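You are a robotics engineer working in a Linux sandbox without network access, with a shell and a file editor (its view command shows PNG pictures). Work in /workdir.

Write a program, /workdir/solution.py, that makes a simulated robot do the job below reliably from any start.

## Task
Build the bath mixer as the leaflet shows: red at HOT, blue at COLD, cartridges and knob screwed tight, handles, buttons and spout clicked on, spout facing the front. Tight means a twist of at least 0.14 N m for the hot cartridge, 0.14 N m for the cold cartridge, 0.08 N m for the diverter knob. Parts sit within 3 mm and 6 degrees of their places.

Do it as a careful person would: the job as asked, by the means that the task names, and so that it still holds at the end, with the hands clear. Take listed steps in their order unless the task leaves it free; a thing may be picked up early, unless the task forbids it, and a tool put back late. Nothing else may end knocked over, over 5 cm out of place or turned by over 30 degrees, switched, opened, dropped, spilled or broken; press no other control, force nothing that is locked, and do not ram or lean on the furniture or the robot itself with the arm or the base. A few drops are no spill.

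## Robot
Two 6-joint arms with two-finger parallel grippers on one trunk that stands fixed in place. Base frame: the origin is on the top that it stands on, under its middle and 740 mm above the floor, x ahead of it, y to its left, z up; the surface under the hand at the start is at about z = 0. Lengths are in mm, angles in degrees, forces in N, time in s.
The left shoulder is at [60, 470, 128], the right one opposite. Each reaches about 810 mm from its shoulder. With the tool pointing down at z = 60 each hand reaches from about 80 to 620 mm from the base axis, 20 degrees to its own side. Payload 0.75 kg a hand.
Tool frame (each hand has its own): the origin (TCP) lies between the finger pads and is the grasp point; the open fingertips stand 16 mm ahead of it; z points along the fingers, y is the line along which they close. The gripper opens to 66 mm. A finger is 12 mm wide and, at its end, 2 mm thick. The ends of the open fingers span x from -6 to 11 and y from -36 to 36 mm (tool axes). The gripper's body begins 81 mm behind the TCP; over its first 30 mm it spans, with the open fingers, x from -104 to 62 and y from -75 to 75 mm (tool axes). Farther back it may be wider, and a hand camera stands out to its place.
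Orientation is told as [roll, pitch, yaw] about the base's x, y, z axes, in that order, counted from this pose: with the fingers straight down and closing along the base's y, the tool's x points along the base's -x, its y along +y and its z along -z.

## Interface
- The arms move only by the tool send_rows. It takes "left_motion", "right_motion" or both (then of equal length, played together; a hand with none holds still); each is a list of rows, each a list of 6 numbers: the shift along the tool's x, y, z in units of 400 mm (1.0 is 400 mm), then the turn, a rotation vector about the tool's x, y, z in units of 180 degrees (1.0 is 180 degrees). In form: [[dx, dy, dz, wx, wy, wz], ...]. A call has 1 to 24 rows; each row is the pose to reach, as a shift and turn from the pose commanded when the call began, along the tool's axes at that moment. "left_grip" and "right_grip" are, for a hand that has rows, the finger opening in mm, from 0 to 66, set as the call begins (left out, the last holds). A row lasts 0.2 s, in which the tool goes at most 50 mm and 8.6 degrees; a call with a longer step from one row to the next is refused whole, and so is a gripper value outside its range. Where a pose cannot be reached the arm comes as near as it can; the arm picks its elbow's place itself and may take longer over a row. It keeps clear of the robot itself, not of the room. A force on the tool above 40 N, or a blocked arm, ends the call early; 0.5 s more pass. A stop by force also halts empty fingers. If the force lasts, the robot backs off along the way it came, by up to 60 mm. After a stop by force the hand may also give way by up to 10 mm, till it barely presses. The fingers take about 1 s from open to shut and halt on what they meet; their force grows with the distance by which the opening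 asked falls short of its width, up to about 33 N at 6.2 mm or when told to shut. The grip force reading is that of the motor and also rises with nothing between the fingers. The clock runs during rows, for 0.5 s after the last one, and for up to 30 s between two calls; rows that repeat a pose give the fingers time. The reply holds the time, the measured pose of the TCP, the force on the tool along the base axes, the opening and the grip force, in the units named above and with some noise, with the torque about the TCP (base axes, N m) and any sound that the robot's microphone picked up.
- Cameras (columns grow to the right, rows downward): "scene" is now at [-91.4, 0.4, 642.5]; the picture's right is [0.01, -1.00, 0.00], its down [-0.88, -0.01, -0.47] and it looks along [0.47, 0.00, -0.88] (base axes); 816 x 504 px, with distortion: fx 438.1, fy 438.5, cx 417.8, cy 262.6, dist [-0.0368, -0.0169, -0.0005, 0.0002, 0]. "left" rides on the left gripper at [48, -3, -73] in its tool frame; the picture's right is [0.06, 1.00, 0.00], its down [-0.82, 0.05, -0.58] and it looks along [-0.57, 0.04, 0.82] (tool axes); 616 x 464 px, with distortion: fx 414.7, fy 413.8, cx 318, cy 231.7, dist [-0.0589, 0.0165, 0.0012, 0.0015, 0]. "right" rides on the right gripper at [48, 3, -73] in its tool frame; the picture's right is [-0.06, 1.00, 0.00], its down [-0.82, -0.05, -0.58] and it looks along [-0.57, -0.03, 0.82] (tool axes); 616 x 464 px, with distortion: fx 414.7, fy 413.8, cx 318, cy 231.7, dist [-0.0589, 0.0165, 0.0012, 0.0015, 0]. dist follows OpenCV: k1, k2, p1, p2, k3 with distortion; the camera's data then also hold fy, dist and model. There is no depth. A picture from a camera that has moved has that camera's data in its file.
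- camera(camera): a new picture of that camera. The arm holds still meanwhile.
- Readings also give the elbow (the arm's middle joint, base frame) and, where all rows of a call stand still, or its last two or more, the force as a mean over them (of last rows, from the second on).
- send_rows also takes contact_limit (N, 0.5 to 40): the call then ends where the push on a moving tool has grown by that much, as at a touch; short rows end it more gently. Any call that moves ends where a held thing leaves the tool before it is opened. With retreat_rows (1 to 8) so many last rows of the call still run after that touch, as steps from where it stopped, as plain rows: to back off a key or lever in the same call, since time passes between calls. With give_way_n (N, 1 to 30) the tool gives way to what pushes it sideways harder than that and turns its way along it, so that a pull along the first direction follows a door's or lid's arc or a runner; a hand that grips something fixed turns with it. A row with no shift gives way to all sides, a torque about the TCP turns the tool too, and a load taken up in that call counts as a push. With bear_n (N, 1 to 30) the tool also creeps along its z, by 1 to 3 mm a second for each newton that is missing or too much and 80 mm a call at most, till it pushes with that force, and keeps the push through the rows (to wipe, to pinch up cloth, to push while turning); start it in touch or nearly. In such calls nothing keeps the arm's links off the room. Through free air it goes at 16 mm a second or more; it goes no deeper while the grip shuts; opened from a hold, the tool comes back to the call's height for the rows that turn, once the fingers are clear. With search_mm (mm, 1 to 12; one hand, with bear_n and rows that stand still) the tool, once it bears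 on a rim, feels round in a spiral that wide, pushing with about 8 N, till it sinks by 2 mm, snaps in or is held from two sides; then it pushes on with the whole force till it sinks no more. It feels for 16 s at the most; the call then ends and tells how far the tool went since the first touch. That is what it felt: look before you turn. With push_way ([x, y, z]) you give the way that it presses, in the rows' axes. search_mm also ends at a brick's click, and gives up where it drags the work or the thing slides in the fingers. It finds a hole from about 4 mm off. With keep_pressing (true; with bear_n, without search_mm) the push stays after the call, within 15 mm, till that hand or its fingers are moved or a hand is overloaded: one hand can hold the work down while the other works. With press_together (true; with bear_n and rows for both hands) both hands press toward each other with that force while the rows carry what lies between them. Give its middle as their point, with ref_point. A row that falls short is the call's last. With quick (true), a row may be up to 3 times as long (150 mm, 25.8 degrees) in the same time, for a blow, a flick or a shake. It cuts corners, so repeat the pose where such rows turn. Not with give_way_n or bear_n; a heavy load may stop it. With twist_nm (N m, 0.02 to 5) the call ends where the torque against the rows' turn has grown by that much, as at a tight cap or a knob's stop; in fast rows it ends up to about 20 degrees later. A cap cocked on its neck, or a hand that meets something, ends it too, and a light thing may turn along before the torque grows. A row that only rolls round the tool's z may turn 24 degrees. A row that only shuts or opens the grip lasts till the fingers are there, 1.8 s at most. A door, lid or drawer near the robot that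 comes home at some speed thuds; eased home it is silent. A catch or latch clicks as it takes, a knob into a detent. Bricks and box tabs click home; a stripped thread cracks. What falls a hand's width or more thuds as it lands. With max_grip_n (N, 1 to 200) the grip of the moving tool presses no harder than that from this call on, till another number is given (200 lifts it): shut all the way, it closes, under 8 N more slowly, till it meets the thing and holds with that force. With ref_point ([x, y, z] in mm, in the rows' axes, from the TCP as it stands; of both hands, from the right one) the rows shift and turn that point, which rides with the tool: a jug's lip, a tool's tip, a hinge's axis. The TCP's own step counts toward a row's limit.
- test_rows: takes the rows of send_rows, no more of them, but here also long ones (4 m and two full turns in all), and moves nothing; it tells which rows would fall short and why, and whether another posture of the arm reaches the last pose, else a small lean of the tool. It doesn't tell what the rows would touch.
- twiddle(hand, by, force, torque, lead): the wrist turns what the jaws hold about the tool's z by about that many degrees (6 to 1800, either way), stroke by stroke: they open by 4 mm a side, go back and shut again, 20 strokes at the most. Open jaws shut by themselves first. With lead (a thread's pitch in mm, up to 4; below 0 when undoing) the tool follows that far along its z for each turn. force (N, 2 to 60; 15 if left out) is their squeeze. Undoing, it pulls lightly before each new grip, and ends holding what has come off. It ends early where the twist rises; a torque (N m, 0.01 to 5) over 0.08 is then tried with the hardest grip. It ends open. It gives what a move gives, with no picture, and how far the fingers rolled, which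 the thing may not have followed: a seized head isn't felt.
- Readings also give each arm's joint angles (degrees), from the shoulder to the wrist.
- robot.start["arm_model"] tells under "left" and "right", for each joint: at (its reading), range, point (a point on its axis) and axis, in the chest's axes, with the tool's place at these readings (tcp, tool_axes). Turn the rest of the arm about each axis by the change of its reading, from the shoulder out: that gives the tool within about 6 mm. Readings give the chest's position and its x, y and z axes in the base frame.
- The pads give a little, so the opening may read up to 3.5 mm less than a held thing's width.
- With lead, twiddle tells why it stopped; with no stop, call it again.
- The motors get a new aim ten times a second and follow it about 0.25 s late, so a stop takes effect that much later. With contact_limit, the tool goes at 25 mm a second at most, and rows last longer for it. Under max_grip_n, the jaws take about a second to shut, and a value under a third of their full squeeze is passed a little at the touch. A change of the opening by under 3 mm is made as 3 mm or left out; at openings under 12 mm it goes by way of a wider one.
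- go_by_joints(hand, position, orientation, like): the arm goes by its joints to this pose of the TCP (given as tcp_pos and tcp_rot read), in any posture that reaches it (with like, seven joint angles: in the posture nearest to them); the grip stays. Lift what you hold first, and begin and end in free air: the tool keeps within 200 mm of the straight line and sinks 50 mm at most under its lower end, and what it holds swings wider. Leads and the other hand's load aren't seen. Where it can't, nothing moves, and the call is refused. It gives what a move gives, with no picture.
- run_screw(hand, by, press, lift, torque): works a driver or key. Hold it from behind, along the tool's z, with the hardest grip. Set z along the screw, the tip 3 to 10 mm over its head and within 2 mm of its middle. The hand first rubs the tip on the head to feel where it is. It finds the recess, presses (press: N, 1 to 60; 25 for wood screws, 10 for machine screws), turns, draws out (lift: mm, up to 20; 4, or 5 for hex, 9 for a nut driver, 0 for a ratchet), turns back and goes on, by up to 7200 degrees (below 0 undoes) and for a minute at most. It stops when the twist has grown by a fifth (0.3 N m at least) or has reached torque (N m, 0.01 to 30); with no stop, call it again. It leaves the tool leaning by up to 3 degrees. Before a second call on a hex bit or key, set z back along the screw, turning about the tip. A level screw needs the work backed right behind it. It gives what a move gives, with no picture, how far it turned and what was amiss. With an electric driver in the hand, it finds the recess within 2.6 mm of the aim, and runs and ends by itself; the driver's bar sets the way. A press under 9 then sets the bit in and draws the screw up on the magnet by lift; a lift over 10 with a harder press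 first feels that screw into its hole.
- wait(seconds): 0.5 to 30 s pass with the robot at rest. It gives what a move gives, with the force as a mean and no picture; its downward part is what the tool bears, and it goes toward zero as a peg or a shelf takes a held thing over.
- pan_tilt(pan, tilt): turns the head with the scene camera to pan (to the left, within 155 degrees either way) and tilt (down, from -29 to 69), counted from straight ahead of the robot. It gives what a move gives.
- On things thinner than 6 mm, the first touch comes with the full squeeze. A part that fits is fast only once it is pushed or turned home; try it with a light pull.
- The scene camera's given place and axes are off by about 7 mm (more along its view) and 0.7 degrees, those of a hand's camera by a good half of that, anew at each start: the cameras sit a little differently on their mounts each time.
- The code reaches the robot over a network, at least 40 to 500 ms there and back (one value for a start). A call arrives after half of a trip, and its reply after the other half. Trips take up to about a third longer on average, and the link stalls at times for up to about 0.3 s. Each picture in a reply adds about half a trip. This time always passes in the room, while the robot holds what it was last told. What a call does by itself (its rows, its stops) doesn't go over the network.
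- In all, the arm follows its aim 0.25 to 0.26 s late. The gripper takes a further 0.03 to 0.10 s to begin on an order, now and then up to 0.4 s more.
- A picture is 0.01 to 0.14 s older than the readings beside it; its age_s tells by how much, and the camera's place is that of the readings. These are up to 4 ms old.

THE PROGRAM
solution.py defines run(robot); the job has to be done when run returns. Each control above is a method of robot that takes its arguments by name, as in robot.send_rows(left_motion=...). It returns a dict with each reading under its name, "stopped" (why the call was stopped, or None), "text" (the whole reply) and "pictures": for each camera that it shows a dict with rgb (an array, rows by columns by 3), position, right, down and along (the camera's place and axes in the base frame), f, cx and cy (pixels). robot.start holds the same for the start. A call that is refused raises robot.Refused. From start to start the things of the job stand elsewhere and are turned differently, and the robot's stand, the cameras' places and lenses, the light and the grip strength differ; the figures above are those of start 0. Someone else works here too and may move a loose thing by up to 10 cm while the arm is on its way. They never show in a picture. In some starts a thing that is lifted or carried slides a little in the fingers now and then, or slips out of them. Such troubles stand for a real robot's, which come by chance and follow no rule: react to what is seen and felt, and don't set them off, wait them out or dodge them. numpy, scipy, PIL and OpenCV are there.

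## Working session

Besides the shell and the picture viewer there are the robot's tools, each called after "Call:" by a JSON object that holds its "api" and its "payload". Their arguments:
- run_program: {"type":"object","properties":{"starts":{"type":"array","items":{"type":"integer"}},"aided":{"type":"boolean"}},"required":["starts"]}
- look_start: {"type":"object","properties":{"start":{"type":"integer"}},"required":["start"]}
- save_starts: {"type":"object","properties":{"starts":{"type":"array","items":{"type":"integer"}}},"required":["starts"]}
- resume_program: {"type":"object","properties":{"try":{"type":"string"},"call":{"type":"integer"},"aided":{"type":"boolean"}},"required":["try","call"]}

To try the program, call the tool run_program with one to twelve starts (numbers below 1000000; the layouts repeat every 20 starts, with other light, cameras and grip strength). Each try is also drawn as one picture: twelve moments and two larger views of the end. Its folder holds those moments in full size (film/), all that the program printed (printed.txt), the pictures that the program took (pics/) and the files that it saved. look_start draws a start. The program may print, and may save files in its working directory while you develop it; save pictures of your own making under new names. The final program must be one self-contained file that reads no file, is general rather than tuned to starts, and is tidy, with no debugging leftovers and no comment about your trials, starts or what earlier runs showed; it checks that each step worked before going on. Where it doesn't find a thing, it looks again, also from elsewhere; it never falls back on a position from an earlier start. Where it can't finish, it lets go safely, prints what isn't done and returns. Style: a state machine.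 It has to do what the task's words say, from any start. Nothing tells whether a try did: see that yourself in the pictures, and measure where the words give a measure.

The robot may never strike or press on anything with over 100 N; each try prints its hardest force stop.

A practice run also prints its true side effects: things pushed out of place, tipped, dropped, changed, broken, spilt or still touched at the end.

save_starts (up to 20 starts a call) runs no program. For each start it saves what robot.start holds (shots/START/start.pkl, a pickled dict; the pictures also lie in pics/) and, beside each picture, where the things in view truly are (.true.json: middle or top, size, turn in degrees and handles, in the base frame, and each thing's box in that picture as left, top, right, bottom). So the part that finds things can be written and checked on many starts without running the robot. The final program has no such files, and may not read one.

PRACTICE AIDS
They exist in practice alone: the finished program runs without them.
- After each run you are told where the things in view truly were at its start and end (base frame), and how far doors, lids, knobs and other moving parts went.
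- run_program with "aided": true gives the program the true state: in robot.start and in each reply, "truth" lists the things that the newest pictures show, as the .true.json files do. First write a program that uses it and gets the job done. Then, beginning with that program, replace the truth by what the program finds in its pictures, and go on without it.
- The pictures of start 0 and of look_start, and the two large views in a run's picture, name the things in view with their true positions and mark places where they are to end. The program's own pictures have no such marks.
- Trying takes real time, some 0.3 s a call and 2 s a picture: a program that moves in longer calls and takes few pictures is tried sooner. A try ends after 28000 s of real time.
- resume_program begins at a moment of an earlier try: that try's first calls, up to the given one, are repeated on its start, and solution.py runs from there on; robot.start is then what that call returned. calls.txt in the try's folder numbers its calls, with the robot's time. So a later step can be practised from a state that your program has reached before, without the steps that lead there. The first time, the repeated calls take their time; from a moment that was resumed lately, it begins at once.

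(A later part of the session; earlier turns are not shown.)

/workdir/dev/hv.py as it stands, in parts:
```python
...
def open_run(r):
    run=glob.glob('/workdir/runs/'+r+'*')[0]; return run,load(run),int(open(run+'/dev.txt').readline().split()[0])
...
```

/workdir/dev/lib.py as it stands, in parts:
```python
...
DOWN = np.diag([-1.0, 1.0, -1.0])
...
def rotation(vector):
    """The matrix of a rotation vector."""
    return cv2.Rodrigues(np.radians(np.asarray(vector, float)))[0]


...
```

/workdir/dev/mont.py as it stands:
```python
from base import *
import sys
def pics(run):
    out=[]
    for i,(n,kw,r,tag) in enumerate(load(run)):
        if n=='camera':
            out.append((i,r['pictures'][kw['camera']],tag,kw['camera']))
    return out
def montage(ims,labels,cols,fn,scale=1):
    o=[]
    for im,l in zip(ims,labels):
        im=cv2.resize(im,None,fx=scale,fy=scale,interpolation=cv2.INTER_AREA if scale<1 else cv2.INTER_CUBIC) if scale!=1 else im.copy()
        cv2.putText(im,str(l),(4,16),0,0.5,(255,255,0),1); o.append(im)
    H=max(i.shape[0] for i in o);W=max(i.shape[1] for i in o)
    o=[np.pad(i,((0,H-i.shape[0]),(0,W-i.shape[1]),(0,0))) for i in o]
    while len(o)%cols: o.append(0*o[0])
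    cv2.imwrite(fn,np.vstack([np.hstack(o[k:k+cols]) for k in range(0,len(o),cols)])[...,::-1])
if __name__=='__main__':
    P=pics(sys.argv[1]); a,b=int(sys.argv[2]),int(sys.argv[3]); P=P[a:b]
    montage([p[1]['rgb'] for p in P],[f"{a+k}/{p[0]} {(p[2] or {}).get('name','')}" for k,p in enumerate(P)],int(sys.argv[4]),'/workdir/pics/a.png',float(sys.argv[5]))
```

```bash
cd /workdir/dev; cat src/20_vision*; cat devhooks.py build.py lg.sh rw.py cp.py hv.py
```

```text
# ---------------------------------------------------------------- pictures and outline fitting

DIRECTIONS = 12
PAD = 200       # blurred edge maps have this border, so that outlines may slide out of the picture


def ramp(values, low, high):
    return np.clip((values - low) / (high - low), 0, 1)


def table_colour(rgb):
    """The colour of the green table top in a picture that shows a fair part of it."""
    pixels = rgb.reshape(-1, 3)[::7] + 1.0
    pixels = pixels[pixels[:, 1] > 45]
    red, blue = np.log(pixels[:, [0, 2]] / pixels[:, 1:2]).T
    plain = (red < 0.15) & (np.abs(blue + 0.2) < 0.45)
    pixels, tint = pixels[plain], (red + blue)[plain]
    level = np.percentile(tint, 15)
    for _ in range(4):
        level = np.median(tint[np.abs(tint - level) < 0.07])
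    return np.median(pixels[np.abs(tint - level) < 0.07], axis=0)


class View:
    """A picture with the pose of its camera (x right, y down, z along)."""

    def __init__(self, picture, table=None):
        self.rgb = np.asarray(picture["rgb"])
        self.height, self.width = self.rgb.shape[:2]
        self.smooth = cv2.GaussianBlur(self.rgb.astype(np.float32), (0, 0), 0.8)
        axes = np.array([picture["right"], picture["down"], picture["along"]], float).T
        self.pose = Pose(picture["position"], orthonormal(axes))
        self.focal = np.array([picture["f"], picture.get("fy", picture["f"])], float)
        self.centre = np.array([picture["cx"], picture["cy"]], float) - 0.5
        self.dist = np.array(picture.get("dist", np.zeros(5)), float)
        self.clear = np.ones((self.height, self.width), bool)
        self.table = table_colour(self.smooth) if table is None else table
        self.screens = []       # what stands between the camera and the table
        self._paints, self._energy = None, {}

    @property
    def eye(self):
        return self.pose.p

    def project(self, points):
        local = (np.asarray(points, float) - self.pose.p) @ self.pose.R
        depth = np.maximum(local[..., 2], 1.0)
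        x, y = np.clip(local[..., 0] / depth, -1.6, 1.6), np.clip(local[..., 1] / depth, -1.6, 1.6)
        r2 = np.minimum(x * x + y * y, 2.0)
        k1, k2, p1, p2, k3 = self.dist
        radial = 1 + r2 * (k1 + r2 * (k2 + r2 * k3))
        bent = [x * radial + 2 * p1 * x * y + p2 * (r2 + 2 * x * x),
                y * radial + p1 * (r2 + 2 * y * y) + 2 * p2 * x * y]
        return np.stack(bent, -1) * self.focal + self.centre

    def rays(self, pixels):
        flat = (np.array(pixels, float).reshape(-1, 1, 2) - self.centre) / self.focal
        if not len(flat):
            return np.zeros((0, 3))
        flat = cv2.undistortPoints(flat, np.eye(3), self.dist).reshape(-1, 2)
        return np.c_[flat, np.ones(len(flat))] @ self.pose.R.T

    def on_level(self, pixels, z):
        """Where the rays of these pixels meet the level z."""
        rays = self.rays(pixels)
        return self.eye + rays * ((z - self.eye[2]) / np.minimum(rays[:, 2], -1e-3))[:, None]

    def scale(self, point):
        """Pixels to a mm at that point."""
        return self.focal[0] / max((point - self.eye) @ self.pose.R[:, 2], 20.0)

    def shows(self, pixels, margin=3):
        inside = ((pixels > margin) & (pixels < np.array([self.width, self.height]) - 1 - margin)).all(1)
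        column, row = np.round(pixels[inside]).astype(int).T
        inside[inside] = self.clear[row, column]
        return inside

    def paints(self):
        """For each paint a map, from 0 to 1, of how well the pixels match it."""
        if self._paints is None:
            ratio = np.log((self.smooth + 8) / (self.table + 8)).astype(np.float32)
            light, red, blue = ratio[..., 1], ratio[..., 0] - ratio[..., 1], ratio[..., 2] - ratio[..., 1]
            lit = ramp(ratio.max(2), -1.5, -1.0)
            plain = ramp(np.hypot(red - 0.1, blue - 0.1), 0.16, 0.09)
            self._paints = {
                "table": ramp(np.hypot(red, 0.7 * blue + 0.01), 0.1, 0.05) * lit,
                "black": ramp(ratio.max(2), -0.8, -1.3),
                "chrome": plain * ramp(red + blue, 0.04, 0.13) * ramp(light, -1.7, -1.2),
                "white": plain * ramp(red + blue, 0.04, 0.12) * ramp(light, -0.1, 0.2),
                "brass": ramp(blue, -0.35, -0.6) * ramp(red, 0.1, 0.2) * ramp(red, 0.85, 0.65) * lit,
                "wood": ramp(np.hypot(red - 0.32, 0.6 * (blue + 0.22)), 0.2, 0.12) * lit,
                "red": ramp(red + 0.35 * np.minimum(blue, 0), 0.35, 0.6) * lit,
                "blue": ramp(blue - red, 0.2, 0.45) * ramp(blue, 0.1, 0.25) * ramp(ratio[..., 2], -1.6, -1.1)}
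            self._paints["coloured"] = np.maximum(self._paints["red"], self._paints["blue"])
        return self._paints

    def match(self, paint, points):
        """How well those of the points that are in view match a paint."""
        pixels = self.project(points).reshape(-1, 2)
        column, row = np.round(pixels[self.shows(pixels, 1)]).astype(int).T
        return self.paints()[paint][row, column]

    def sample(self, paint, points):
        """A paint's map at a two-way array of points; 0 out of view."""
        pixels = self.project(points).astype(np.float32)
        return cv2.remap(self.paints()[paint], pixels, None, cv2.INTER_LINEAR)

    def peaks(self, paint, blur):
        """The pixels where a paint is denser than around them, best first."""
        cover = self.paints()[paint] * self.clear
        density = cv2.GaussianBlur(cover, (0, 0), blur) - cv2.GaussianBlur(cover, (0, 0), 3 * blur)
        rows, columns = np.nonzero((density >= cv2.dilate(density, np.ones((2 * int(blur) + 3,) * 2)))
                                   & (density > 0.07))
        return np.c_[columns, rows][np.argsort(-density[rows, columns])]

    def patches(self, paint, least=4):
        """The middle pixels of the patches of a paint."""
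        _, _, sizes, middles = cv2.connectedComponentsWithStats((self.paints()[paint] > 0.5).astype(np.uint8))
        return middles[1:][sizes[1:, cv2.CC_STAT_AREA] >= least]

    def trace(self, curve):
        """The pixels of a curve and its normals there."""
        pixels = self.project(curve[:, :3])
        along = self.project(curve[:, :3] + 0.1 * curve[:, 3:]) - pixels
        along /= np.linalg.norm(along, axis=1)[:, None] + 1e-12
        return pixels, np.c_[along[:, 1], -along[:, 0]]

    def energy(self, blur=0.0):
        """For each direction a map, from 0 to 1, of how clearly an edge runs across it."""
        if blur not in self._energy and blur:
            self._energy[blur] = [np.pad(cv2.GaussianBlur(m, (0, 0), blur), PAD) for m in self.energy()]
        elif blur not in self._energy:
            gx, gy = cv2.Sobel(self.smooth, -1, 1, 0) / 8, cv2.Sobel(self.smooth, -1, 0, 1) / 8
            xx, xy, yy = [cv2.transform(m, np.ones((1, 3)) / 3) for m in (gx * gx, gx * gy, gy * gy)]
            maps = []
            for a in np.arange(DIRECTIONS) * np.pi / DIRECTIONS:
                c, s = float(np.cos(a)), float(np.sin(a))
                across = np.maximum(xx * c * c + 2 * xy * c * s + yy * s * s, 0)
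                edge = np.maximum(np.sqrt(across) - 2 * np.sqrt(np.maximum(xx + yy - across, 0)) - 0.5, 0)
                maps.append(edge / (edge + 3) * self.clear)
            self._energy[blur] = maps
        return self._energy[blur]

    def nearest_edges(self, pixels, normals, reach):
        """The offset along each normal to the likeliest edge within reach, and its strength."""
        steps = np.arange(-reach - 1, reach + 1.01, 0.5)
        along = np.c_[-normals[:, 1], normals[:, 0]]
        profile = 0
        for aside in (-1, 0, 1):
            at = (pixels + aside * along)[:, None] + steps[None, :, None] * normals[:, None]
            profile = profile + cv2.remap(self.smooth, at.astype(np.float32), None, cv2.INTER_CUBIC,
                                          borderMode=cv2.BORDER_REPLICATE) / 3
        slope = np.sqrt(((profile[:, 2:] - profile[:, :-2]) ** 2).mean(2))
        before, here, after = slope[:, :-2], slope[:, 1:-1], slope[:, 2:]
        steps = steps[2:-2]
        peaks = here * ((here >= before) & (here > after))
        merit = peaks / (peaks + 4) * np.exp(-0.5 * (steps / (0.7 * reach)) ** 2)
        best = np.arange(len(pixels)), merit.argmax(1)
        bend = np.minimum(before[best] - 2 * here[best] + after[best], -1e-6)
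        return steps[best[1]] + np.clip(0.25 * (before[best] - after[best]) / bend, -0.5, 0.5), peaks[best]


@dataclass
class Fit:
    """A fitted pose, the share of the outline that lies on edges, and how firm the fit is."""
    pose: Pose
    support: float = 0.0
    count: int = 0
    information: np.ndarray = None


def direction_bins(normals):
    return np.round(np.arctan2(normals[:, 1], normals[:, 0]) * DIRECTIONS / np.pi).astype(int) % DIRECTIONS


def outline_at(view, outline, pose, screens=()):
    return seen_past(placed(outline(pose.inv()(view.eye)), pose), screens, view.eye)


def search(view, outline, guesses, reach, screens=(), blur=1.5, keep=1, level=False):
    """Slides each guessed pose up to reach pixels over the picture; gives the best poses.

    They keep their distance from the camera or, with level, their height.
    """
    reach = min(int(reach), PAD // 2)
    size, maps = 2 * reach + 1, view.energy(blur)
    offsets = np.arange(-reach, reach + 1) / (reach + 1e-9)
    favour = 1 - 0.08 * (offsets[:, None] ** 2 + offsets[None] ** 2)
    found = []
    for guess in guesses:
        curve = outline_at(view, outline, guess, screens)
        pixels, normals = view.trace(curve)
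        near = ((pixels > -reach) & (pixels < np.array([view.width, view.height]) - 1 + reach)).all(1)
        if near.sum() < 8:
            continue
        score = np.zeros((size, size), np.float32)
        for (u, v), k in zip(np.round(pixels[near]).astype(int) + PAD - reach, direction_bins(normals[near])):
            score += maps[k][v:v + size, u:u + size]
        score *= favour / len(curve)
        middle = curve[near, :3].mean(0)
        depth = (middle - view.eye) @ view.pose.R[:, 2]
        for _ in range(keep):
            v, u = np.unravel_index(score.argmax(), score.shape)
            pixel = view.project(middle) + [u - reach, v - reach]
            there = view.on_level(pixel, middle[2])[0] if level else view.eye + view.rays(pixel)[0] * depth
            found.append((float(score[v, u]), guess.shifted(there - middle)))
            score[max(v - 8, 0):v + 9, max(u - 8, 0):u + 9] = 0
    return [pose for _, pose in sorted(found, key=lambda item: -item[0])[:keep]]


def refine(view, outline, pose, shift, turn, screens=(), reaches=(5, 3, 2), prior=None, pivot=None):
    """Pulls an outline onto the nearest edges.

    shift and turn tell how far the pose may be off the prior, along and about the axes of the
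    view's frame; it turns about the pivot.
    """
    prior = prior or pose
    anchor = np.zeros(3) if pivot is None else prior.inv()(pivot)
    stiffness = 1 / np.r_[np.broadcast_to(shift, 3), np.broadcast_to(turn, 3)].clip(1e-3) ** 2
    fit = Fit(pose)
    for reach in reaches:
        curve = outline_at(view, outline, pose, screens)
        pixels, normals = view.trace(curve)
        shown = view.shows(pixels)
        if shown.sum() < 8:
            return Fit(pose)
        points, pixels, normals = pose.inv()(curve[shown, :3]), pixels[shown], normals[shown]
        offsets, strength = view.nearest_edges(pixels, normals, reach)
        edges = pixels + offsets[:, None] * normals
        for _ in range(3):
            world, centre = pose(points), pose(anchor)
            now = view.project(world)
            miss = ((now - edges) * normals).sum(1)
            slope = np.stack([((view.project(world + 0.01 * axis) - now) * normals).sum(1) / 0.01
                              for axis in (X, Y, Z)], 1)
            jacobian = np.c_[slope, np.radians(np.cross(world - centre, slope))]
            weight = (strength > 2) * strength / (strength + 3) / (1 + (miss / (reach / 4)) ** 2)
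            information = jacobian.T @ (jacobian * weight[:, None])
            drift = np.r_[centre - prior(anchor), rotation_vector(pose.R @ prior.R.T)]
            step = -np.linalg.solve(information + np.diag(stiffness),
                                    jacobian.T @ (miss * weight) + stiffness * drift)
            pose = pose.turned(rotation(step[3:]), centre).shifted(step[:3])
        column, row = np.round(edges).astype(int).clip(0, [view.width - 1, view.height - 1]).T
        clarity = np.array([view.energy()[k][v, u] for k, v, u in zip(direction_bins(normals), row, column)])
        fit = Fit(pose, float(np.mean((np.abs(miss) < 1.0) & (clarity > 0.25))), len(miss), information)
    return fit


def nearer_and_farther(view, poses, depths):
    return [pose.shifted(unit(pose.p - view.eye) * depth) for pose in poses for depth in depths]
import pickle as _pk, os as _os, json as _json, sys as _sys
_DEV={'robot':None,'file':None}
def _fmt(v):
    if isinstance(v,(float,np.floating)): return '%.2f'%v if abs(v)<3 else '%.1f'%v
    if isinstance(v,(np.ndarray,list)): return '['+' '.join('%.1f'%x for x in np.ravel(v))+']'
    return str(v)
def dev(*a):
    r=_DEV['robot']
    if _DEV['file'] is None: _DEV['file']=open('dev.txt','w') if r is not None else _sys.stdout
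    print(getattr(r,'n',0),*[_fmt(v) for v in a],file=_DEV['file'],flush=True)
def dev_reply(arm):
    r=arm.reply; dev('reply t',r['time_s'],r[arm.side+'_wrist_force'],arm.gap,' | '.join(l[:110] for l in r['text'].split('\n') if not l.startswith(('left_','right_','time_s','chest','head')) and 'allow a turn' not in l))
def dev_table(job):
    dev('table',job.table.body.p,' '.join('%s%d(%.0f,%.0f%s)'%(t.shape.name.split()[-1][:3],100*t.score,*t.pose.p[:2],',T%.0f'%t.pose.tilt if t.pose.tilt>10 else '') for t in job.table.loose),'MISSING',*[s.name for s in STOCK if job.table.missing(s)])
def dev_plan(job):
    plan=job.plan; dev('plan',plan.arm.side,plan.step and plan.step.name,plan.cost,plan.thing.pose.p,plan.target.p,plan.arm.joints(plan.thing.pose@plan.grip).round(),plan.arm.joints(plan.target@plan.grip).round(),'lean',angle_between(plan.grip.R[:,2],-Z))
class _P(_pk.Pickler):
    def persistent_id(s,o):
        if o is _DEV['robot']: return 'robot'
        if isinstance(o,Shape): return o.name
        if isinstance(o,Step): return 'step '+o.name
def dev_state(job,state):
    r=_DEV['robot']
    if r is None: return state
    dev('--',state.name,job.step.name if job.step else '','t',max(a.reply['time_s'] for a in job.arms))
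    _os.makedirs('ck',exist_ok=True); _P(open('ck/%d_%s.ck'%(r.n,state.name),'wb')).dump((job.__dict__,state.name))
    return state
def dev_load(path,robot):
    steps=LEAFLET+[NESTING]
    class U(_pk.Unpickler):
        def persistent_load(s,k):
            if k=='robot': return robot
            if k.startswith('step '): return [t for t in steps if t.name==k[5:]][0]
            return [h for h in STOCK if h.name==k][0]
    d,state=U(open(path,'rb')).load(); job=Job.__new__(Job); job.__dict__.update(d); _upgrade(job); return job,State[state]
def dev_run(robot,resume=None,until=None):
    from base import Log
    robot=_DEV['robot']=Log(robot)
    if resume:
        job,state=dev_load(resume,robot); robot.n=int(_os.path.basename(resume).split('_')[0])
    else: job,state=Job(robot),State.SURVEY
    if until: job.steps=job.steps[until if isinstance(until,slice) else slice(until)]
    import builtins
    globals()['print']=lambda *a,**k:(builtins.print(*a,**k),None if k else dev('PRINT',*a))
    job.run(state)

def _upgrade(job):
    d=job.__dict__; d.pop('step',None); d.pop('thing',None); d.setdefault('fast',False)
    t=job.table.__dict__
    if 'carried' not in t:
        t.update(carried=[],refuted=[],spilt=False)
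        if job.plan: job.plan.step=job.step if job.plan.final else None
        if job.held is not None: job.table.loose.remove(job.thing); job.table.carried=[job.thing]
    for a in job.arms: a.__dict__.setdefault('sounds',''); a.__dict__.setdefault('push',0)
"""build.py            -> lib.py
build.py final      -> self-contained solution.py
build.py dev [checkpoint|-] [until] -> solution.py stub running lib with dev hooks
build.py eN.py      -> stub + experiment"""
import glob,sys,os,re
d=os.path.dirname(os.path.abspath(__file__))
src='\n\n'.join(open(f).read() for f in sorted(glob.glob(d+'/src/*.py')))
open(d+'/lib.py','w').write(src.replace('#D ','')+'\n\n'+open(d+'/devhooks.py').read())
head="import sys\nsys.path.insert(0,'/workdir/dev')\nfrom lib import *\n"
a=sys.argv[1:]+[None]*3
if a[0]=='final': open(d+'/../solution.py','w').write(re.sub(r'^ *#D .*\n','',src,flags=re.M))
elif a[0]=='dev':
    ck=None
    if a[1] and a[1]!='-': r,n=a[1].split(':'); ck=sorted(glob.glob(f'/workdir/runs/{r}*/ck/{n}*.ck'),key=os.path.getmtime)[0]; print(ck)
    open(d+'/../solution.py','w').write(head+f"def run(robot): dev_run(robot,{ck!r},{a[2]})\n")
elif a[0]: open(d+'/../solution.py','w').write(head+open(d+'/'+a[0]).read())
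#!/bin/bash
# lg.sh run pattern before after
grep -m${5:-1} -B$3 -A$4 "$2" /workdir/runs/$1*/dev.txt | cut -c1-${W:-140}
"""rw.py run k0 k1: one line per call"""
from hv import *
run,L,n0=open_run(sys.argv[1])
for k in range(int(sys.argv[2]),int(sys.argv[3])+1):
    n,kw,r,tag=L[k-n0]
    if n!='send_rows': print(k,n,kw); continue
    s='left' if 'left_motion' in kw else 'right'
    o={a:b for a,b in kw.items() if 'motion' not in a}
    print(k,len(kw[s+'_motion']),np.array(r[s+'_tcp_pos']),np.array(r[s+'_tcp_rot']),'F',np.array(r[s+'_wrist_force']),'M',r[s+'_moment'][2],'g',r[s+'_finger_gap'],r[s+'_gripper_force'],*['%s=%s'%(a[-6:],b) for a,b in o.items()],(r['stopped'] or '')[:60],*[l for l in r['text'].split('\n') if l.startswith('heard')])
"""cp.py run calls cols scale [crop] [gamma]: montage of the pictures at these call numbers"""
from mont import *
import glob
run=glob.glob('/workdir/runs/'+sys.argv[1]+'*')[0]; L=load(run,False)
n0=int(open(run+'/dev.txt').readline().split()[0])
ks=[int(k) for k in sys.argv[2].split(',')]
crop=[int(v) for v in sys.argv[5].split(',')] if len(sys.argv)>5 else [0,0,2000,2000]
g=float(sys.argv[6]) if len(sys.argv)>6 else 1
ims=[]
for k in ks:
    j=k-n0
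    while L[j][0]!='camera': j-=1
    im=cv2.imdecode(np.frombuffer(list(L[j][2]['pictures'].values())[0]['rgb'],np.uint8),1)
    ims.append(((im[crop[1]:crop[3],crop[0]:crop[2]]/255.)**g*255).astype(np.uint8))
montage(ims,ks,int(sys.argv[3]),'/workdir/pics/a.png',float(sys.argv[4]))
"""hv.py run call[,call..] [zoom] [crop]: hand pictures with the held/handled thing's outline as in the next checkpoint"""
from dv import *
import lib,glob,sys,os
lib._DEV['file']=open('/dev/null','w')
def ck_at(run,k,before=False):
    fs=sorted(glob.glob(run+'/ck/*.ck'),key=lambda f:(int(os.path.basename(f).split('_')[0]),os.path.getmtime(f)))
    n=lambda f:int(os.path.basename(f).split('_')[0])
    return dev_load([f for f in fs if n(f)<k][-1] if before else [f for f in fs if n(f)>=k][0],None)[0]
def open_run(r):
    run=glob.glob('/workdir/runs/'+r+'*')[0]; return run,load(run),int(open(run+'/dev.txt').readline().split()[0])
if __name__=='__main__':
    run,L,n0=open_run(sys.argv[1]); ks=[int(k) for k in sys.argv[2].split(',')]; z=float(sys.argv[3]) if len(sys.argv)>3 else 1
    c=[int(int(v)*z) for v in sys.argv[4].split(',')] if len(sys.argv)>4 else [0,0,9999,9999]; ims=[]
    for k in ks:
        job=ck_at(run,k); a,v=hand_view(L,job,k,n0); pose=a.tool@job.held if job.held is not None else job.thing.pose
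        v.rgb=((v.rgb/255.)**.75*255).astype(np.uint8)
        ims.append(draw(v,outline_at(v,job.thing.shape.outline,pose),z=z)[c[1]:c[3],c[0]:c[2]])
    montage(ims,ks,int(sys.argv[5]) if len(sys.argv)>5 else 2,'/workdir/pics/a.png',1)
```

```bash
cd /workdir/dev; ./lg.sh 028_start46 "not on the body" 42 6; echo; ./lg.sh 028_start44 "not on the body" 30 4
```

```text
509 lowered [-0.2 -0.3 2.1] 3.9 14.4
510 lowered [-0.1 -0.2 2.0] 7.4 16.6
511 lowered [-0.2 -0.1 1.8] 10.7 17.5
512 held [0.4 0.1 -0.5] [-0.1 0.6 -0.2] 0.78 0.79 0.69 -0.24 22.8
512 body [-1.0 0.1 -0.9] 0.17 0.62 173
512 inserted [0.8 -0.2 0.7] 
512 -- PRESS cold handle t 810.6
513 press [0.2 -0.7 0.4] [-5.6 -5.9 34.3] 22.8 heard: snap
513 -- CHECK cold handle t 812.0
517 body [0.6 -0.6 -1.5] -0.11 0.57 217
517 check [-0.0 -0.3 2.2] -0.16 0.72 0.70 -0.22 True
517 PRINT cold handle: mounted
517 -- CHOOSE hot button t 815.0
517 plan left hot button 10.9 [338.2 146.7 11.1] [303.8 -11.5 130.0] [-49.0 21.0 98.0 0.0 59.0 -3.0] [-63.0 40.0 43.0 -0.0 96.0 4.0] lean 2.
517 -- APPROACH hot button t 815.0
524 seen [-0.4 -0.2 4.5] 0.00 0.50 0.50 1.00
524 plan left hot button 5.3 [337.8 146.5 15.7] [303.8 -11.5 130.0] [-49.0 21.0 98.0 0.0 60.0 -3.0] [-63.0 40.0 43.0 -0.0 96.0 4.0] lean 2.0
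524 -- GRASP hot button t 834.9
526 seen [-2.4 1.7 0.4] 0.04 0.46 0.46 1.00
532 at grasp [0.1 0.3 0.1]
534 grip 19.0 33.2
536 held [-1.6 0.1 5.4] [0.0 1.0 -0.0] 0.82 0.45 0.82 1.00 19.0
536 -- CARRY hot button t 846.4
536 plan left hot button 0.32 [335.5 148.2 16.1] [303.8 -11.5 130.0] [-49.0 19.0 100.0 0.0 59.0 -3.0] [-62.0 39.0 45.0 -0.0 95.0 4.0] lean 2
539 -- INSERT hot button t 852.7
540 held [-0.0 0.1 -0.4] [-0.1 -0.6 0.1] 0.80 0.77 0.80 1.00 19.0
540 body [0.2 0.3 -1.8] 0.21 0.53 305
542 lined up [1.1 -0.4 2.3]
543 lowered [0.1 0.4 1.6] 3.1 6.4
544 lowered [-0.4 0.9 3.0] 7.6 -4.3
545 lowered [-0.4 0.7 3.3] 11.3 -6.4
546 held [2.6 0.0 -2.8] [0.0 4.0 -0.0] 0.84 0.77 0.84 1.00 19.0
546 body [-0.2 -0.2 -1.6] -0.05 0.53 291
546 inserted [-0.2 0.8 3.1] 
547 reply t 860.7 [7.3 -15.3 9.7] 19.2 the left tool went since the first touch: [0.4, -0.1, -0.8] | heard: snap | stopped in row 3 (left ha
549 held [2.3 -0.1 -2.4] [0.1 4.4 -0.1] 0.86 0.86 0.86 1.00 19.2
549 body [0.1 -0.3 -1.5] 0.05 0.54 284
549 inserted [0.4 0.3 -0.0] heard: snap
549 -- PRESS hot button t 861.8
549 -- CHECK hot button t 861.8
553 body [0.3 0.5 -1.0] 0.11 0.57 249
553 check None None None None None True
553 PRINT hot button: the part is not on the body
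553 -- SEARCH hot button t 865.4
557 head [316.0 -102.3 4.8] -0.04 0.54 813
557 table [316.5 -101.3 -0.0] blo72(342,177) blo49(385,-353) col89(173,-214) spo36(426,-359) but84(335,103) but45(424,-13) MISSING
557 -- CHOOSE hot button t 874.4
557 plan right None 21.6 [424.2 -12.6 0.4] [190.0 -20.0 0.0] [53.0 58.0 33.0 -4.0 87.0 145.0] [76.0 31.0 85.0 -4.0 63.0 -72.0] lean 0.00
557 -- APPROACH hot button t 874.4

417 seen [3.1 -5.5 0.8] 1.01 0.96 0.80 0.00
417 plan right diverter knob 1.07 [341.3 -444.6 0.8] [413.8 -45.1 76.0] [5.0 0.0 130.0 -1.0 51.0 -8.0] [50.0 44.0 44.0 -1.0 92.0 -21.0] lean
417 -- GRASP diverter knob t 747.5
419 seen [-0.2 0.0 -1.2] -0.55 0.96 0.89 0.00
421 at grasp [0.3 0.1 0.8]
423 grip 25.8 30.1
425 held [0.1 -0.0 0.9] [0.0 -0.2 -0.0] 0.94 0.31 0.54 0.00 25.8
425 -- CARRY diverter knob t 757.0
428 -- INSERT diverter knob t 766.1
429 held [-0.0 0.0 -0.1] [-0.1 -0.1 -0.2] 0.94 0.92 0.20 0.00 25.8
429 body [-0.2 -0.0 0.1] -0.05 0.83 143
430 lined up [-0.5 0.7 1.2]
431 lowered [-0.2 -0.7 -1.5] 0 8.7
432 held [-0.0 -0.1 -0.2] [0.3 -0.5 0.0] 0.86 0.83 0.19 0.00 25.8
432 body [-0.2 0.2 -0.4] 0.02 0.75 113
432 inserted [-0.0 -0.9 -1.0] 
432 -- SCREW diverter knob t 769.7
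436 stroke 159.6 0.02 [0.1 0.8 -3.0] 26.2 None
444 stroke 459.5 0.01 [-0.1 -0.3 -0.9] 26.4 None
452 stroke 759.5 0.01 [-0.3 2.3 -2.4] 26.4 None
457 stroke 1059.2 0.00 [-0.2 0.3 -3.0] 26.4 None
465 stroke 1359.2 -0.02 [-0.0 -0.5 1.6] 26.4 None
472 stroke 1659.2 0.00 [0.0 -0.2 -7.6] 26.4 None
480 stroke 1959.1 0.00 [0.1 -0.1 -3.1] 26.4 None
488 stroke 2166.6 -0.11 [-2.8 -0.6 -2.7] 26.2 stopped
489 tighten 47.4 0.12 0.00 26.2
490 tighten 50.2 0.14 0.00 26.2
490 -- CHECK diverter knob t 878.8
494 body [1.9 -1.3 1.9] 0.07 0.44 57
494 check None None None None None True
494 PRINT diverter knob: the part is not on the body
494 -- SEARCH diverter knob t 882.7
498 head [371.4 -44.5 -16.6] -0.89 0.60 652
498 table [372.8 -45.9 0.0] blo73(433,272) blo55(429,-330) col80(249,-289) but80(429,197) but77(431,242) han66(154,184) han53(346,199) spo38
498 -- CHOOSE diverter knob t 891.7
```

```bash
cd /workdir/dev; python3 cp.py 028_start46 524,526,536,540,546,549,553 4 0.75; python3 rw.py 028_start46 526 553
```

```text
526 camera {'camera': 'left'}
527 1 [341.1 150.2  55.1] [  0.2  -1.  -45.8] F [ 8.5 -9.5 -2.5] M 0.04 g 41.2 0.0 
528 1 [341.3 148.1  50.2] [  0.2  -1.9 -46. ] F [ 2.  -1.3  4.2] M 0.07 g 41.2 0.1 
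529 1 [340.4 148.5  39.9] [  0.   -1.1 -46.4] F [-2.6  0.7  1.5] M -0.05 g 41.2 0.1 
530 1 [341.1 150.8  39.7] [  0.3  -0.7 -46.1] F [ 3.9 -4.3 -3.3] M 0.04 g 41.2 0.1 
531 1 [341.4 150.4  39.8] [  0.2  -1.1 -45.9] F [ 7.9 -7.3 -4.2] M -0.08 g 41.2 0.0 
532 1 [341.8 149.8  41.6] [  0.1  -1.3 -45.9] F [-0.2 -1.8 -7.2] M -0.03 g 41.2 0.0 
533 1 [341.7 149.3  41.9] [  0.   -1.3 -45.9] F [ 1.3 -0.8 -0.3] M -0.06 g 19.0 33.1 grip_n=200 t_grip=0.0 
534 3 [341.7 149.3  41.9] [  0.   -1.3 -45.9] F [ 0.2 -1.9 -0.5] M -0.04 g 19.0 33.2 
535 2 [341.7 149.1  65.2] [  0.   -1.4 -45.9] F [ 0.9 -0.8 -6.6] M -0.06 g 19.0 32.3 
536 camera {'camera': 'left'}
537 6 [341.4 150.1 207.8] [  0.   -1.5 -45.9] F [ 0.6 -1.2 -5.5] M 0.01 g 19.0 33.1 
538 13 [308.2  -7.6 209. ] [ -0.2  -2.7 -66.2] F [-9.5 18.1 -8. ] M 0.02 g 19.0 33.4 
539 2 [310.   -8.7 169.4] [  0.   -1.6 -66.6] F [ 11.  -22.8   5.1] M 0.0 g 19.0 33.1 
540 camera {'camera': 'left'}
541 1 [310.2  -8.7 168. ] [  0.1  -2.  -66.6] F [ 12.2 -23.1   4.9] M -0.02 g 19.0 33.5 
542 1 [310.4  -8.8 167.2] [  0.1  -2.  -66.3] F [ 10.4 -19.8   5.3] M -0.02 g 19.0 33.2 
543 4 [309.4  -8.  161. ] [  0.   -2.8 -66.2] F [ 11.  -19.4   6.4] M -0.01 g 19.0 33.1 
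544 2 [308.9  -7.5 162.4] [  0.   -2.9 -66.2] F [-4.2  7.5 -4.3] M -0.01 g 19.0 32.9 
545 2 [308.9  -7.7 162.7] [  0.2  -2.6 -66.2] F [-7.2 16.2 -6.4] M -0.04 g 19.0 33.1 
546 camera {'camera': 'left'}
547 3 [309.6  -8.5 159.8] [  0.3  -3.4 -66.2] F [  7.3 -15.3   9.7] M 0.01 g 19.2 33.0 bear_n=10 rch_mm=4 sh_way=[0.058137355565711264, -0.0017089458692074566, 0.9983071307928449] stopped in row 3 (left hand): it sank and bears again, or is heard: snap
548 3 [309.6  -8.5 159.7] [  0.2  -3.4 -66.2] F [  8.2 -15.5   9. ] M 0.0 g 19.2 32.9 
549 camera {'camera': 'left'}
550 1 [312.5  -8.3 166.2] [  0.4  -4.1 -65.8] F [-0.4 -2.8 -4.4] M -0.01 g 19.2 32.8  heard: pop
551 1 [314.6  -6.9 167.8] [  0.4  -4.1 -65.6] F [-7.  13.7 -5.1] M 0.04 g 35.1 0.1 t_grip=35.0 
552 1 [321.3  -3.8 191.3] [  0.9  -5.2 -64.6] F [-3.5  7.  -5.1] M 0.01 g 35.1 0.0 
553 camera {'camera': 'left'}
```

View /workdir/pics/a.png

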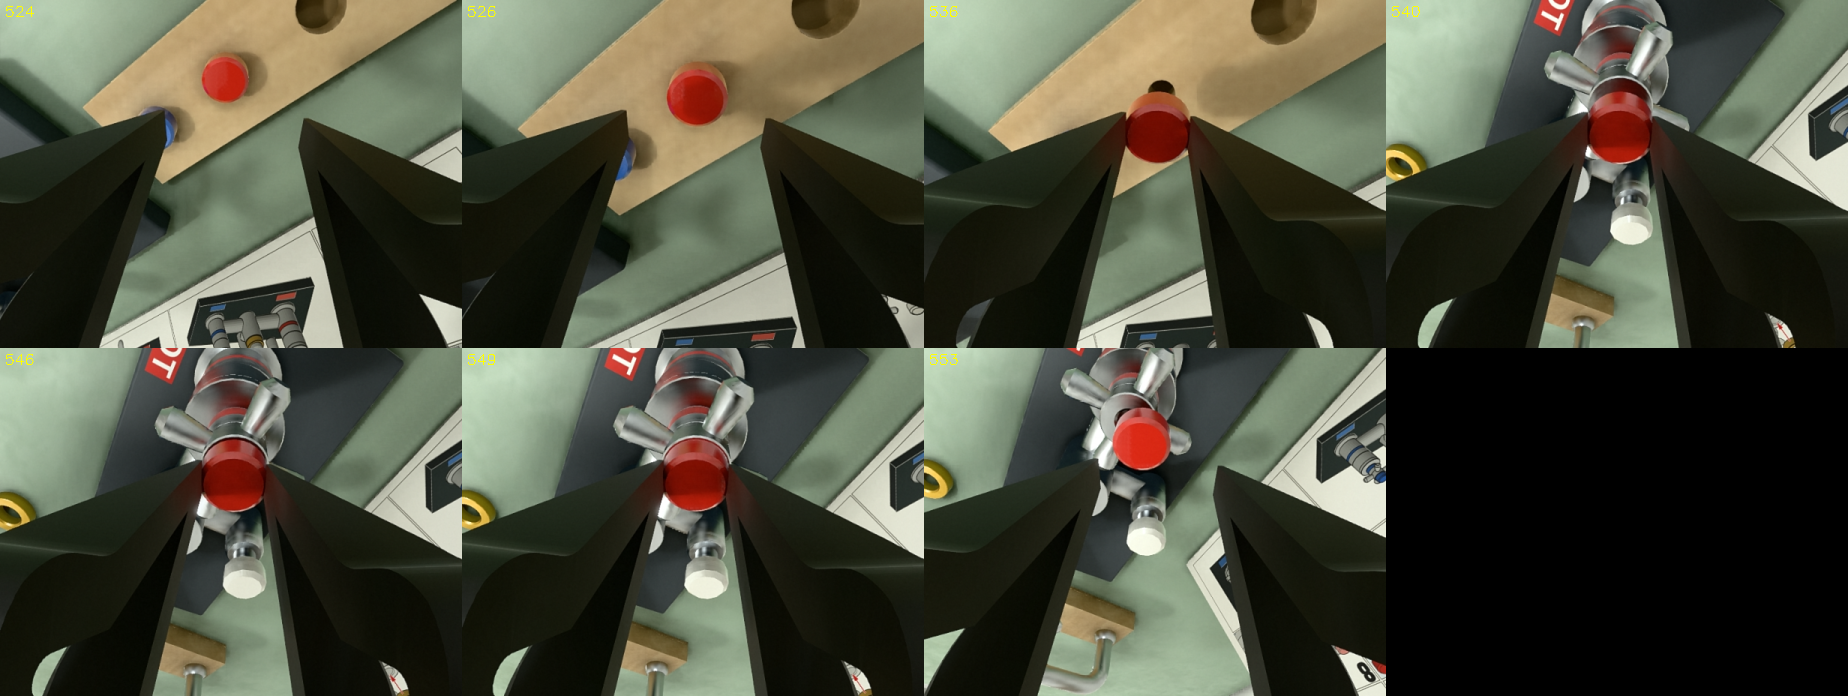

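```bash
cd /workdir/dev; cat > rw2.py <<'E'
"""rw2.py run k0 k1: rows sent (last row, in base axes) and the move measured"""
from hv import *
np.set_printoptions(precision=1,suppress=True,linewidth=200)
run,L,n0=open_run(sys.argv[1]); prev={}
for k in range(int(sys.argv[2])-3,int(sys.argv[3])+1):
    n,kw,r,tag=L[k-n0]
    if n!='send_rows': continue
    s='left' if 'left_motion' in kw else 'right'
    roll,pitch,yaw=r[s+'_tcp_rot']; R=rotation(yaw*Z)@rotation(pitch*Y)@rotation(roll*X)@DOWN
    row=np.array(kw[s+'_motion'][-1]); p=np.array(r[s+'_tcp_pos']); q=np.array(r[s+'_joint angles'])
    if s in prev and k>=int(sys.argv[2]):
        print(k,'t%.1f'%r['time_s'],len(kw[s+'_motion']),'cmd',prev[s][1]@row[:3]*400,prev[s][1]@row[3:]*180,'got',p-prev[s][0],'dq',(q-prev[s][2])[[0,1,3,4,5,6]],'F',np.array(r[s+'_wrist_force']),(r['stopped'] or '')[-30:],*[l for l in r['text'].split('\n') if l.startswith('heard')])
        if len(sys.argv)>4: print('    ',' | '.join(l for l in r['text'].split('\n') if not l.startswith(('left_','right_','time_s','chest','head'))))
    prev[s]=p,R,q
E
python3 rw2.py 028_start46 537 552 v | cut -c1-330
```

```text
537 t848.6 6 cmd [ -0.    0.9 140.7] [ 0.  -0.   0.1] got [ -0.3   1.  142.6] dq [  0.   -6.4 -18.9   0.   25.1   0. ] F [ 0.6 -1.2 -5.5] 
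     left joints allow a turn about the tool's z of: [170.0, -170.0]
538 t851.8 13 cmd [ -33.6 -158.5  -10.4] [ -0.4   0.5 -20.6] got [ -33.2 -157.7    1.2] dq [ 13.7  30.1 -49.3   0.5  18.2  -6.5] F [-9.5 18.1 -8. ] 
     left joints allow a turn about the tool's z of: [170.0, -170.0]
539 t852.7 2 cmd [  1.3  -0.  -26.7] [ 0.3 -0.4 -0.2] got [  1.8  -1.1 -39.6] dq [ 0.  -1.9 11.3 -0.3 -8.3 -0.6] F [ 11.  -22.8   5.1] 
     left joints allow a turn about the tool's z of: [170.0, -180.0]
541 t854.0 1 cmd [-0.5  0.1 -2.3] [-0.5 -0.2  0.3] got [ 0.2  0.  -1.4] dq [ 0.  -0.7  1.4  0.  -1.2  0. ] F [ 12.2 -23.1   4.9] 
     left joints allow a turn about the tool's z of: [170.0, -180.0]
542 t854.8 1 cmd [-0.7  0.2 -2.4] [-0.2  0.   0.3] got [ 0.2 -0.1 -0.8] dq [ 0.   0.   0.2 -0.1 -0.2  0.4] F [ 10.4 -19.8   5.3] 
     left joints allow a turn about the tool's z of: [170.0, -170.0]
543 t856.2 4 cmd [-1.2  0.5 -9.3] [-0.3  0.   0. ] got [-1.   0.8 -6.2] dq [ 0.  -1.6  4.2  0.1 -3.3  0. ] F [ 11.  -19.4   6.4] 
     left joints allow a turn about the tool's z of: [170.0, -170.0]
544 t857.3 2 cmd [-0.1 -0.4 -3.1] [ 0.5  0.2 -0. ] got [-0.5  0.5  1.4] dq [ 0.  -0.2  0.   0.   0.1  0.1] F [-4.2  7.5 -4.3] 
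     left joints allow a turn about the tool's z of: [170.0, -170.0]
545 t858.3 2 cmd [ 0.4 -0.8 -3.4] [ 0.6  0.3 -0. ] got [ 0.  -0.2  0.3] dq [ 0.1  0.3 -0.5 -0.1  0.5  0.1] F [-7.2 16.2 -6.4] 
     left joints allow a turn about the tool's z of: [170.0, -170.0]
547 t860.7 3 cmd [0. 0. 0.] [0. 0. 0.] got [ 0.7 -0.8 -2.9] dq [ 0.  -0.7  1.8 -0.1 -2.   0. ] F [  7.3 -15.3   9.7] d pose is now the measured one heard: snap
     left joints allow a turn about the tool's z of: [170.0, -170.0] | the left tool went since the first touch: [0.4, -0.1, -0.8] | heard: snap | stopped in row 3 (left hand): it sank and bears again, or is held from two sides; the commanded pose is now the measured one
548 t861.8 3 cmd [0. 0. 0.] [0. 0. 0.] got [ 0.   0.  -0.1] dq [ 0.   0.   0.   0.1  0.  -0.1] F [  8.2 -15.5   9. ] 
     left joints allow a turn about the tool's z of: [170.0, -170.0]
550 t863.1 1 cmd [ 8.9  2.4 21.3] [-1.7 -1.4  1.2] got [2.9 0.2 6.5] dq [-0.3 -0.1 -1.  -0.1  0.5  0.2] F [-0.4 -2.8 -4.4]  heard: pop
     left joints allow a turn about the tool's z of: [170.0, -170.0] | heard: pop
551 t864.6 1 cmd [0. 0. 0.] [0. 0. 0.] got [2.1 1.4 1.6] dq [-0.3 -0.1 -0.2  0.   0.3 -0.1] F [-7.  13.7 -5.1] 
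     left joints allow a turn about the tool's z of: [170.0, -170.0]
552 t865.4 1 cmd [ 4.6  2.3 16.9] [-0.3 -0.5  0.5] got [ 6.7  3.1 23.5] dq [-0.6  0.1 -4.6 -0.5  3.3  0.3] F [-3.5  7.  -5.1] 
     left joints allow a turn about the tool's z of: [170.0, -170.0]
```

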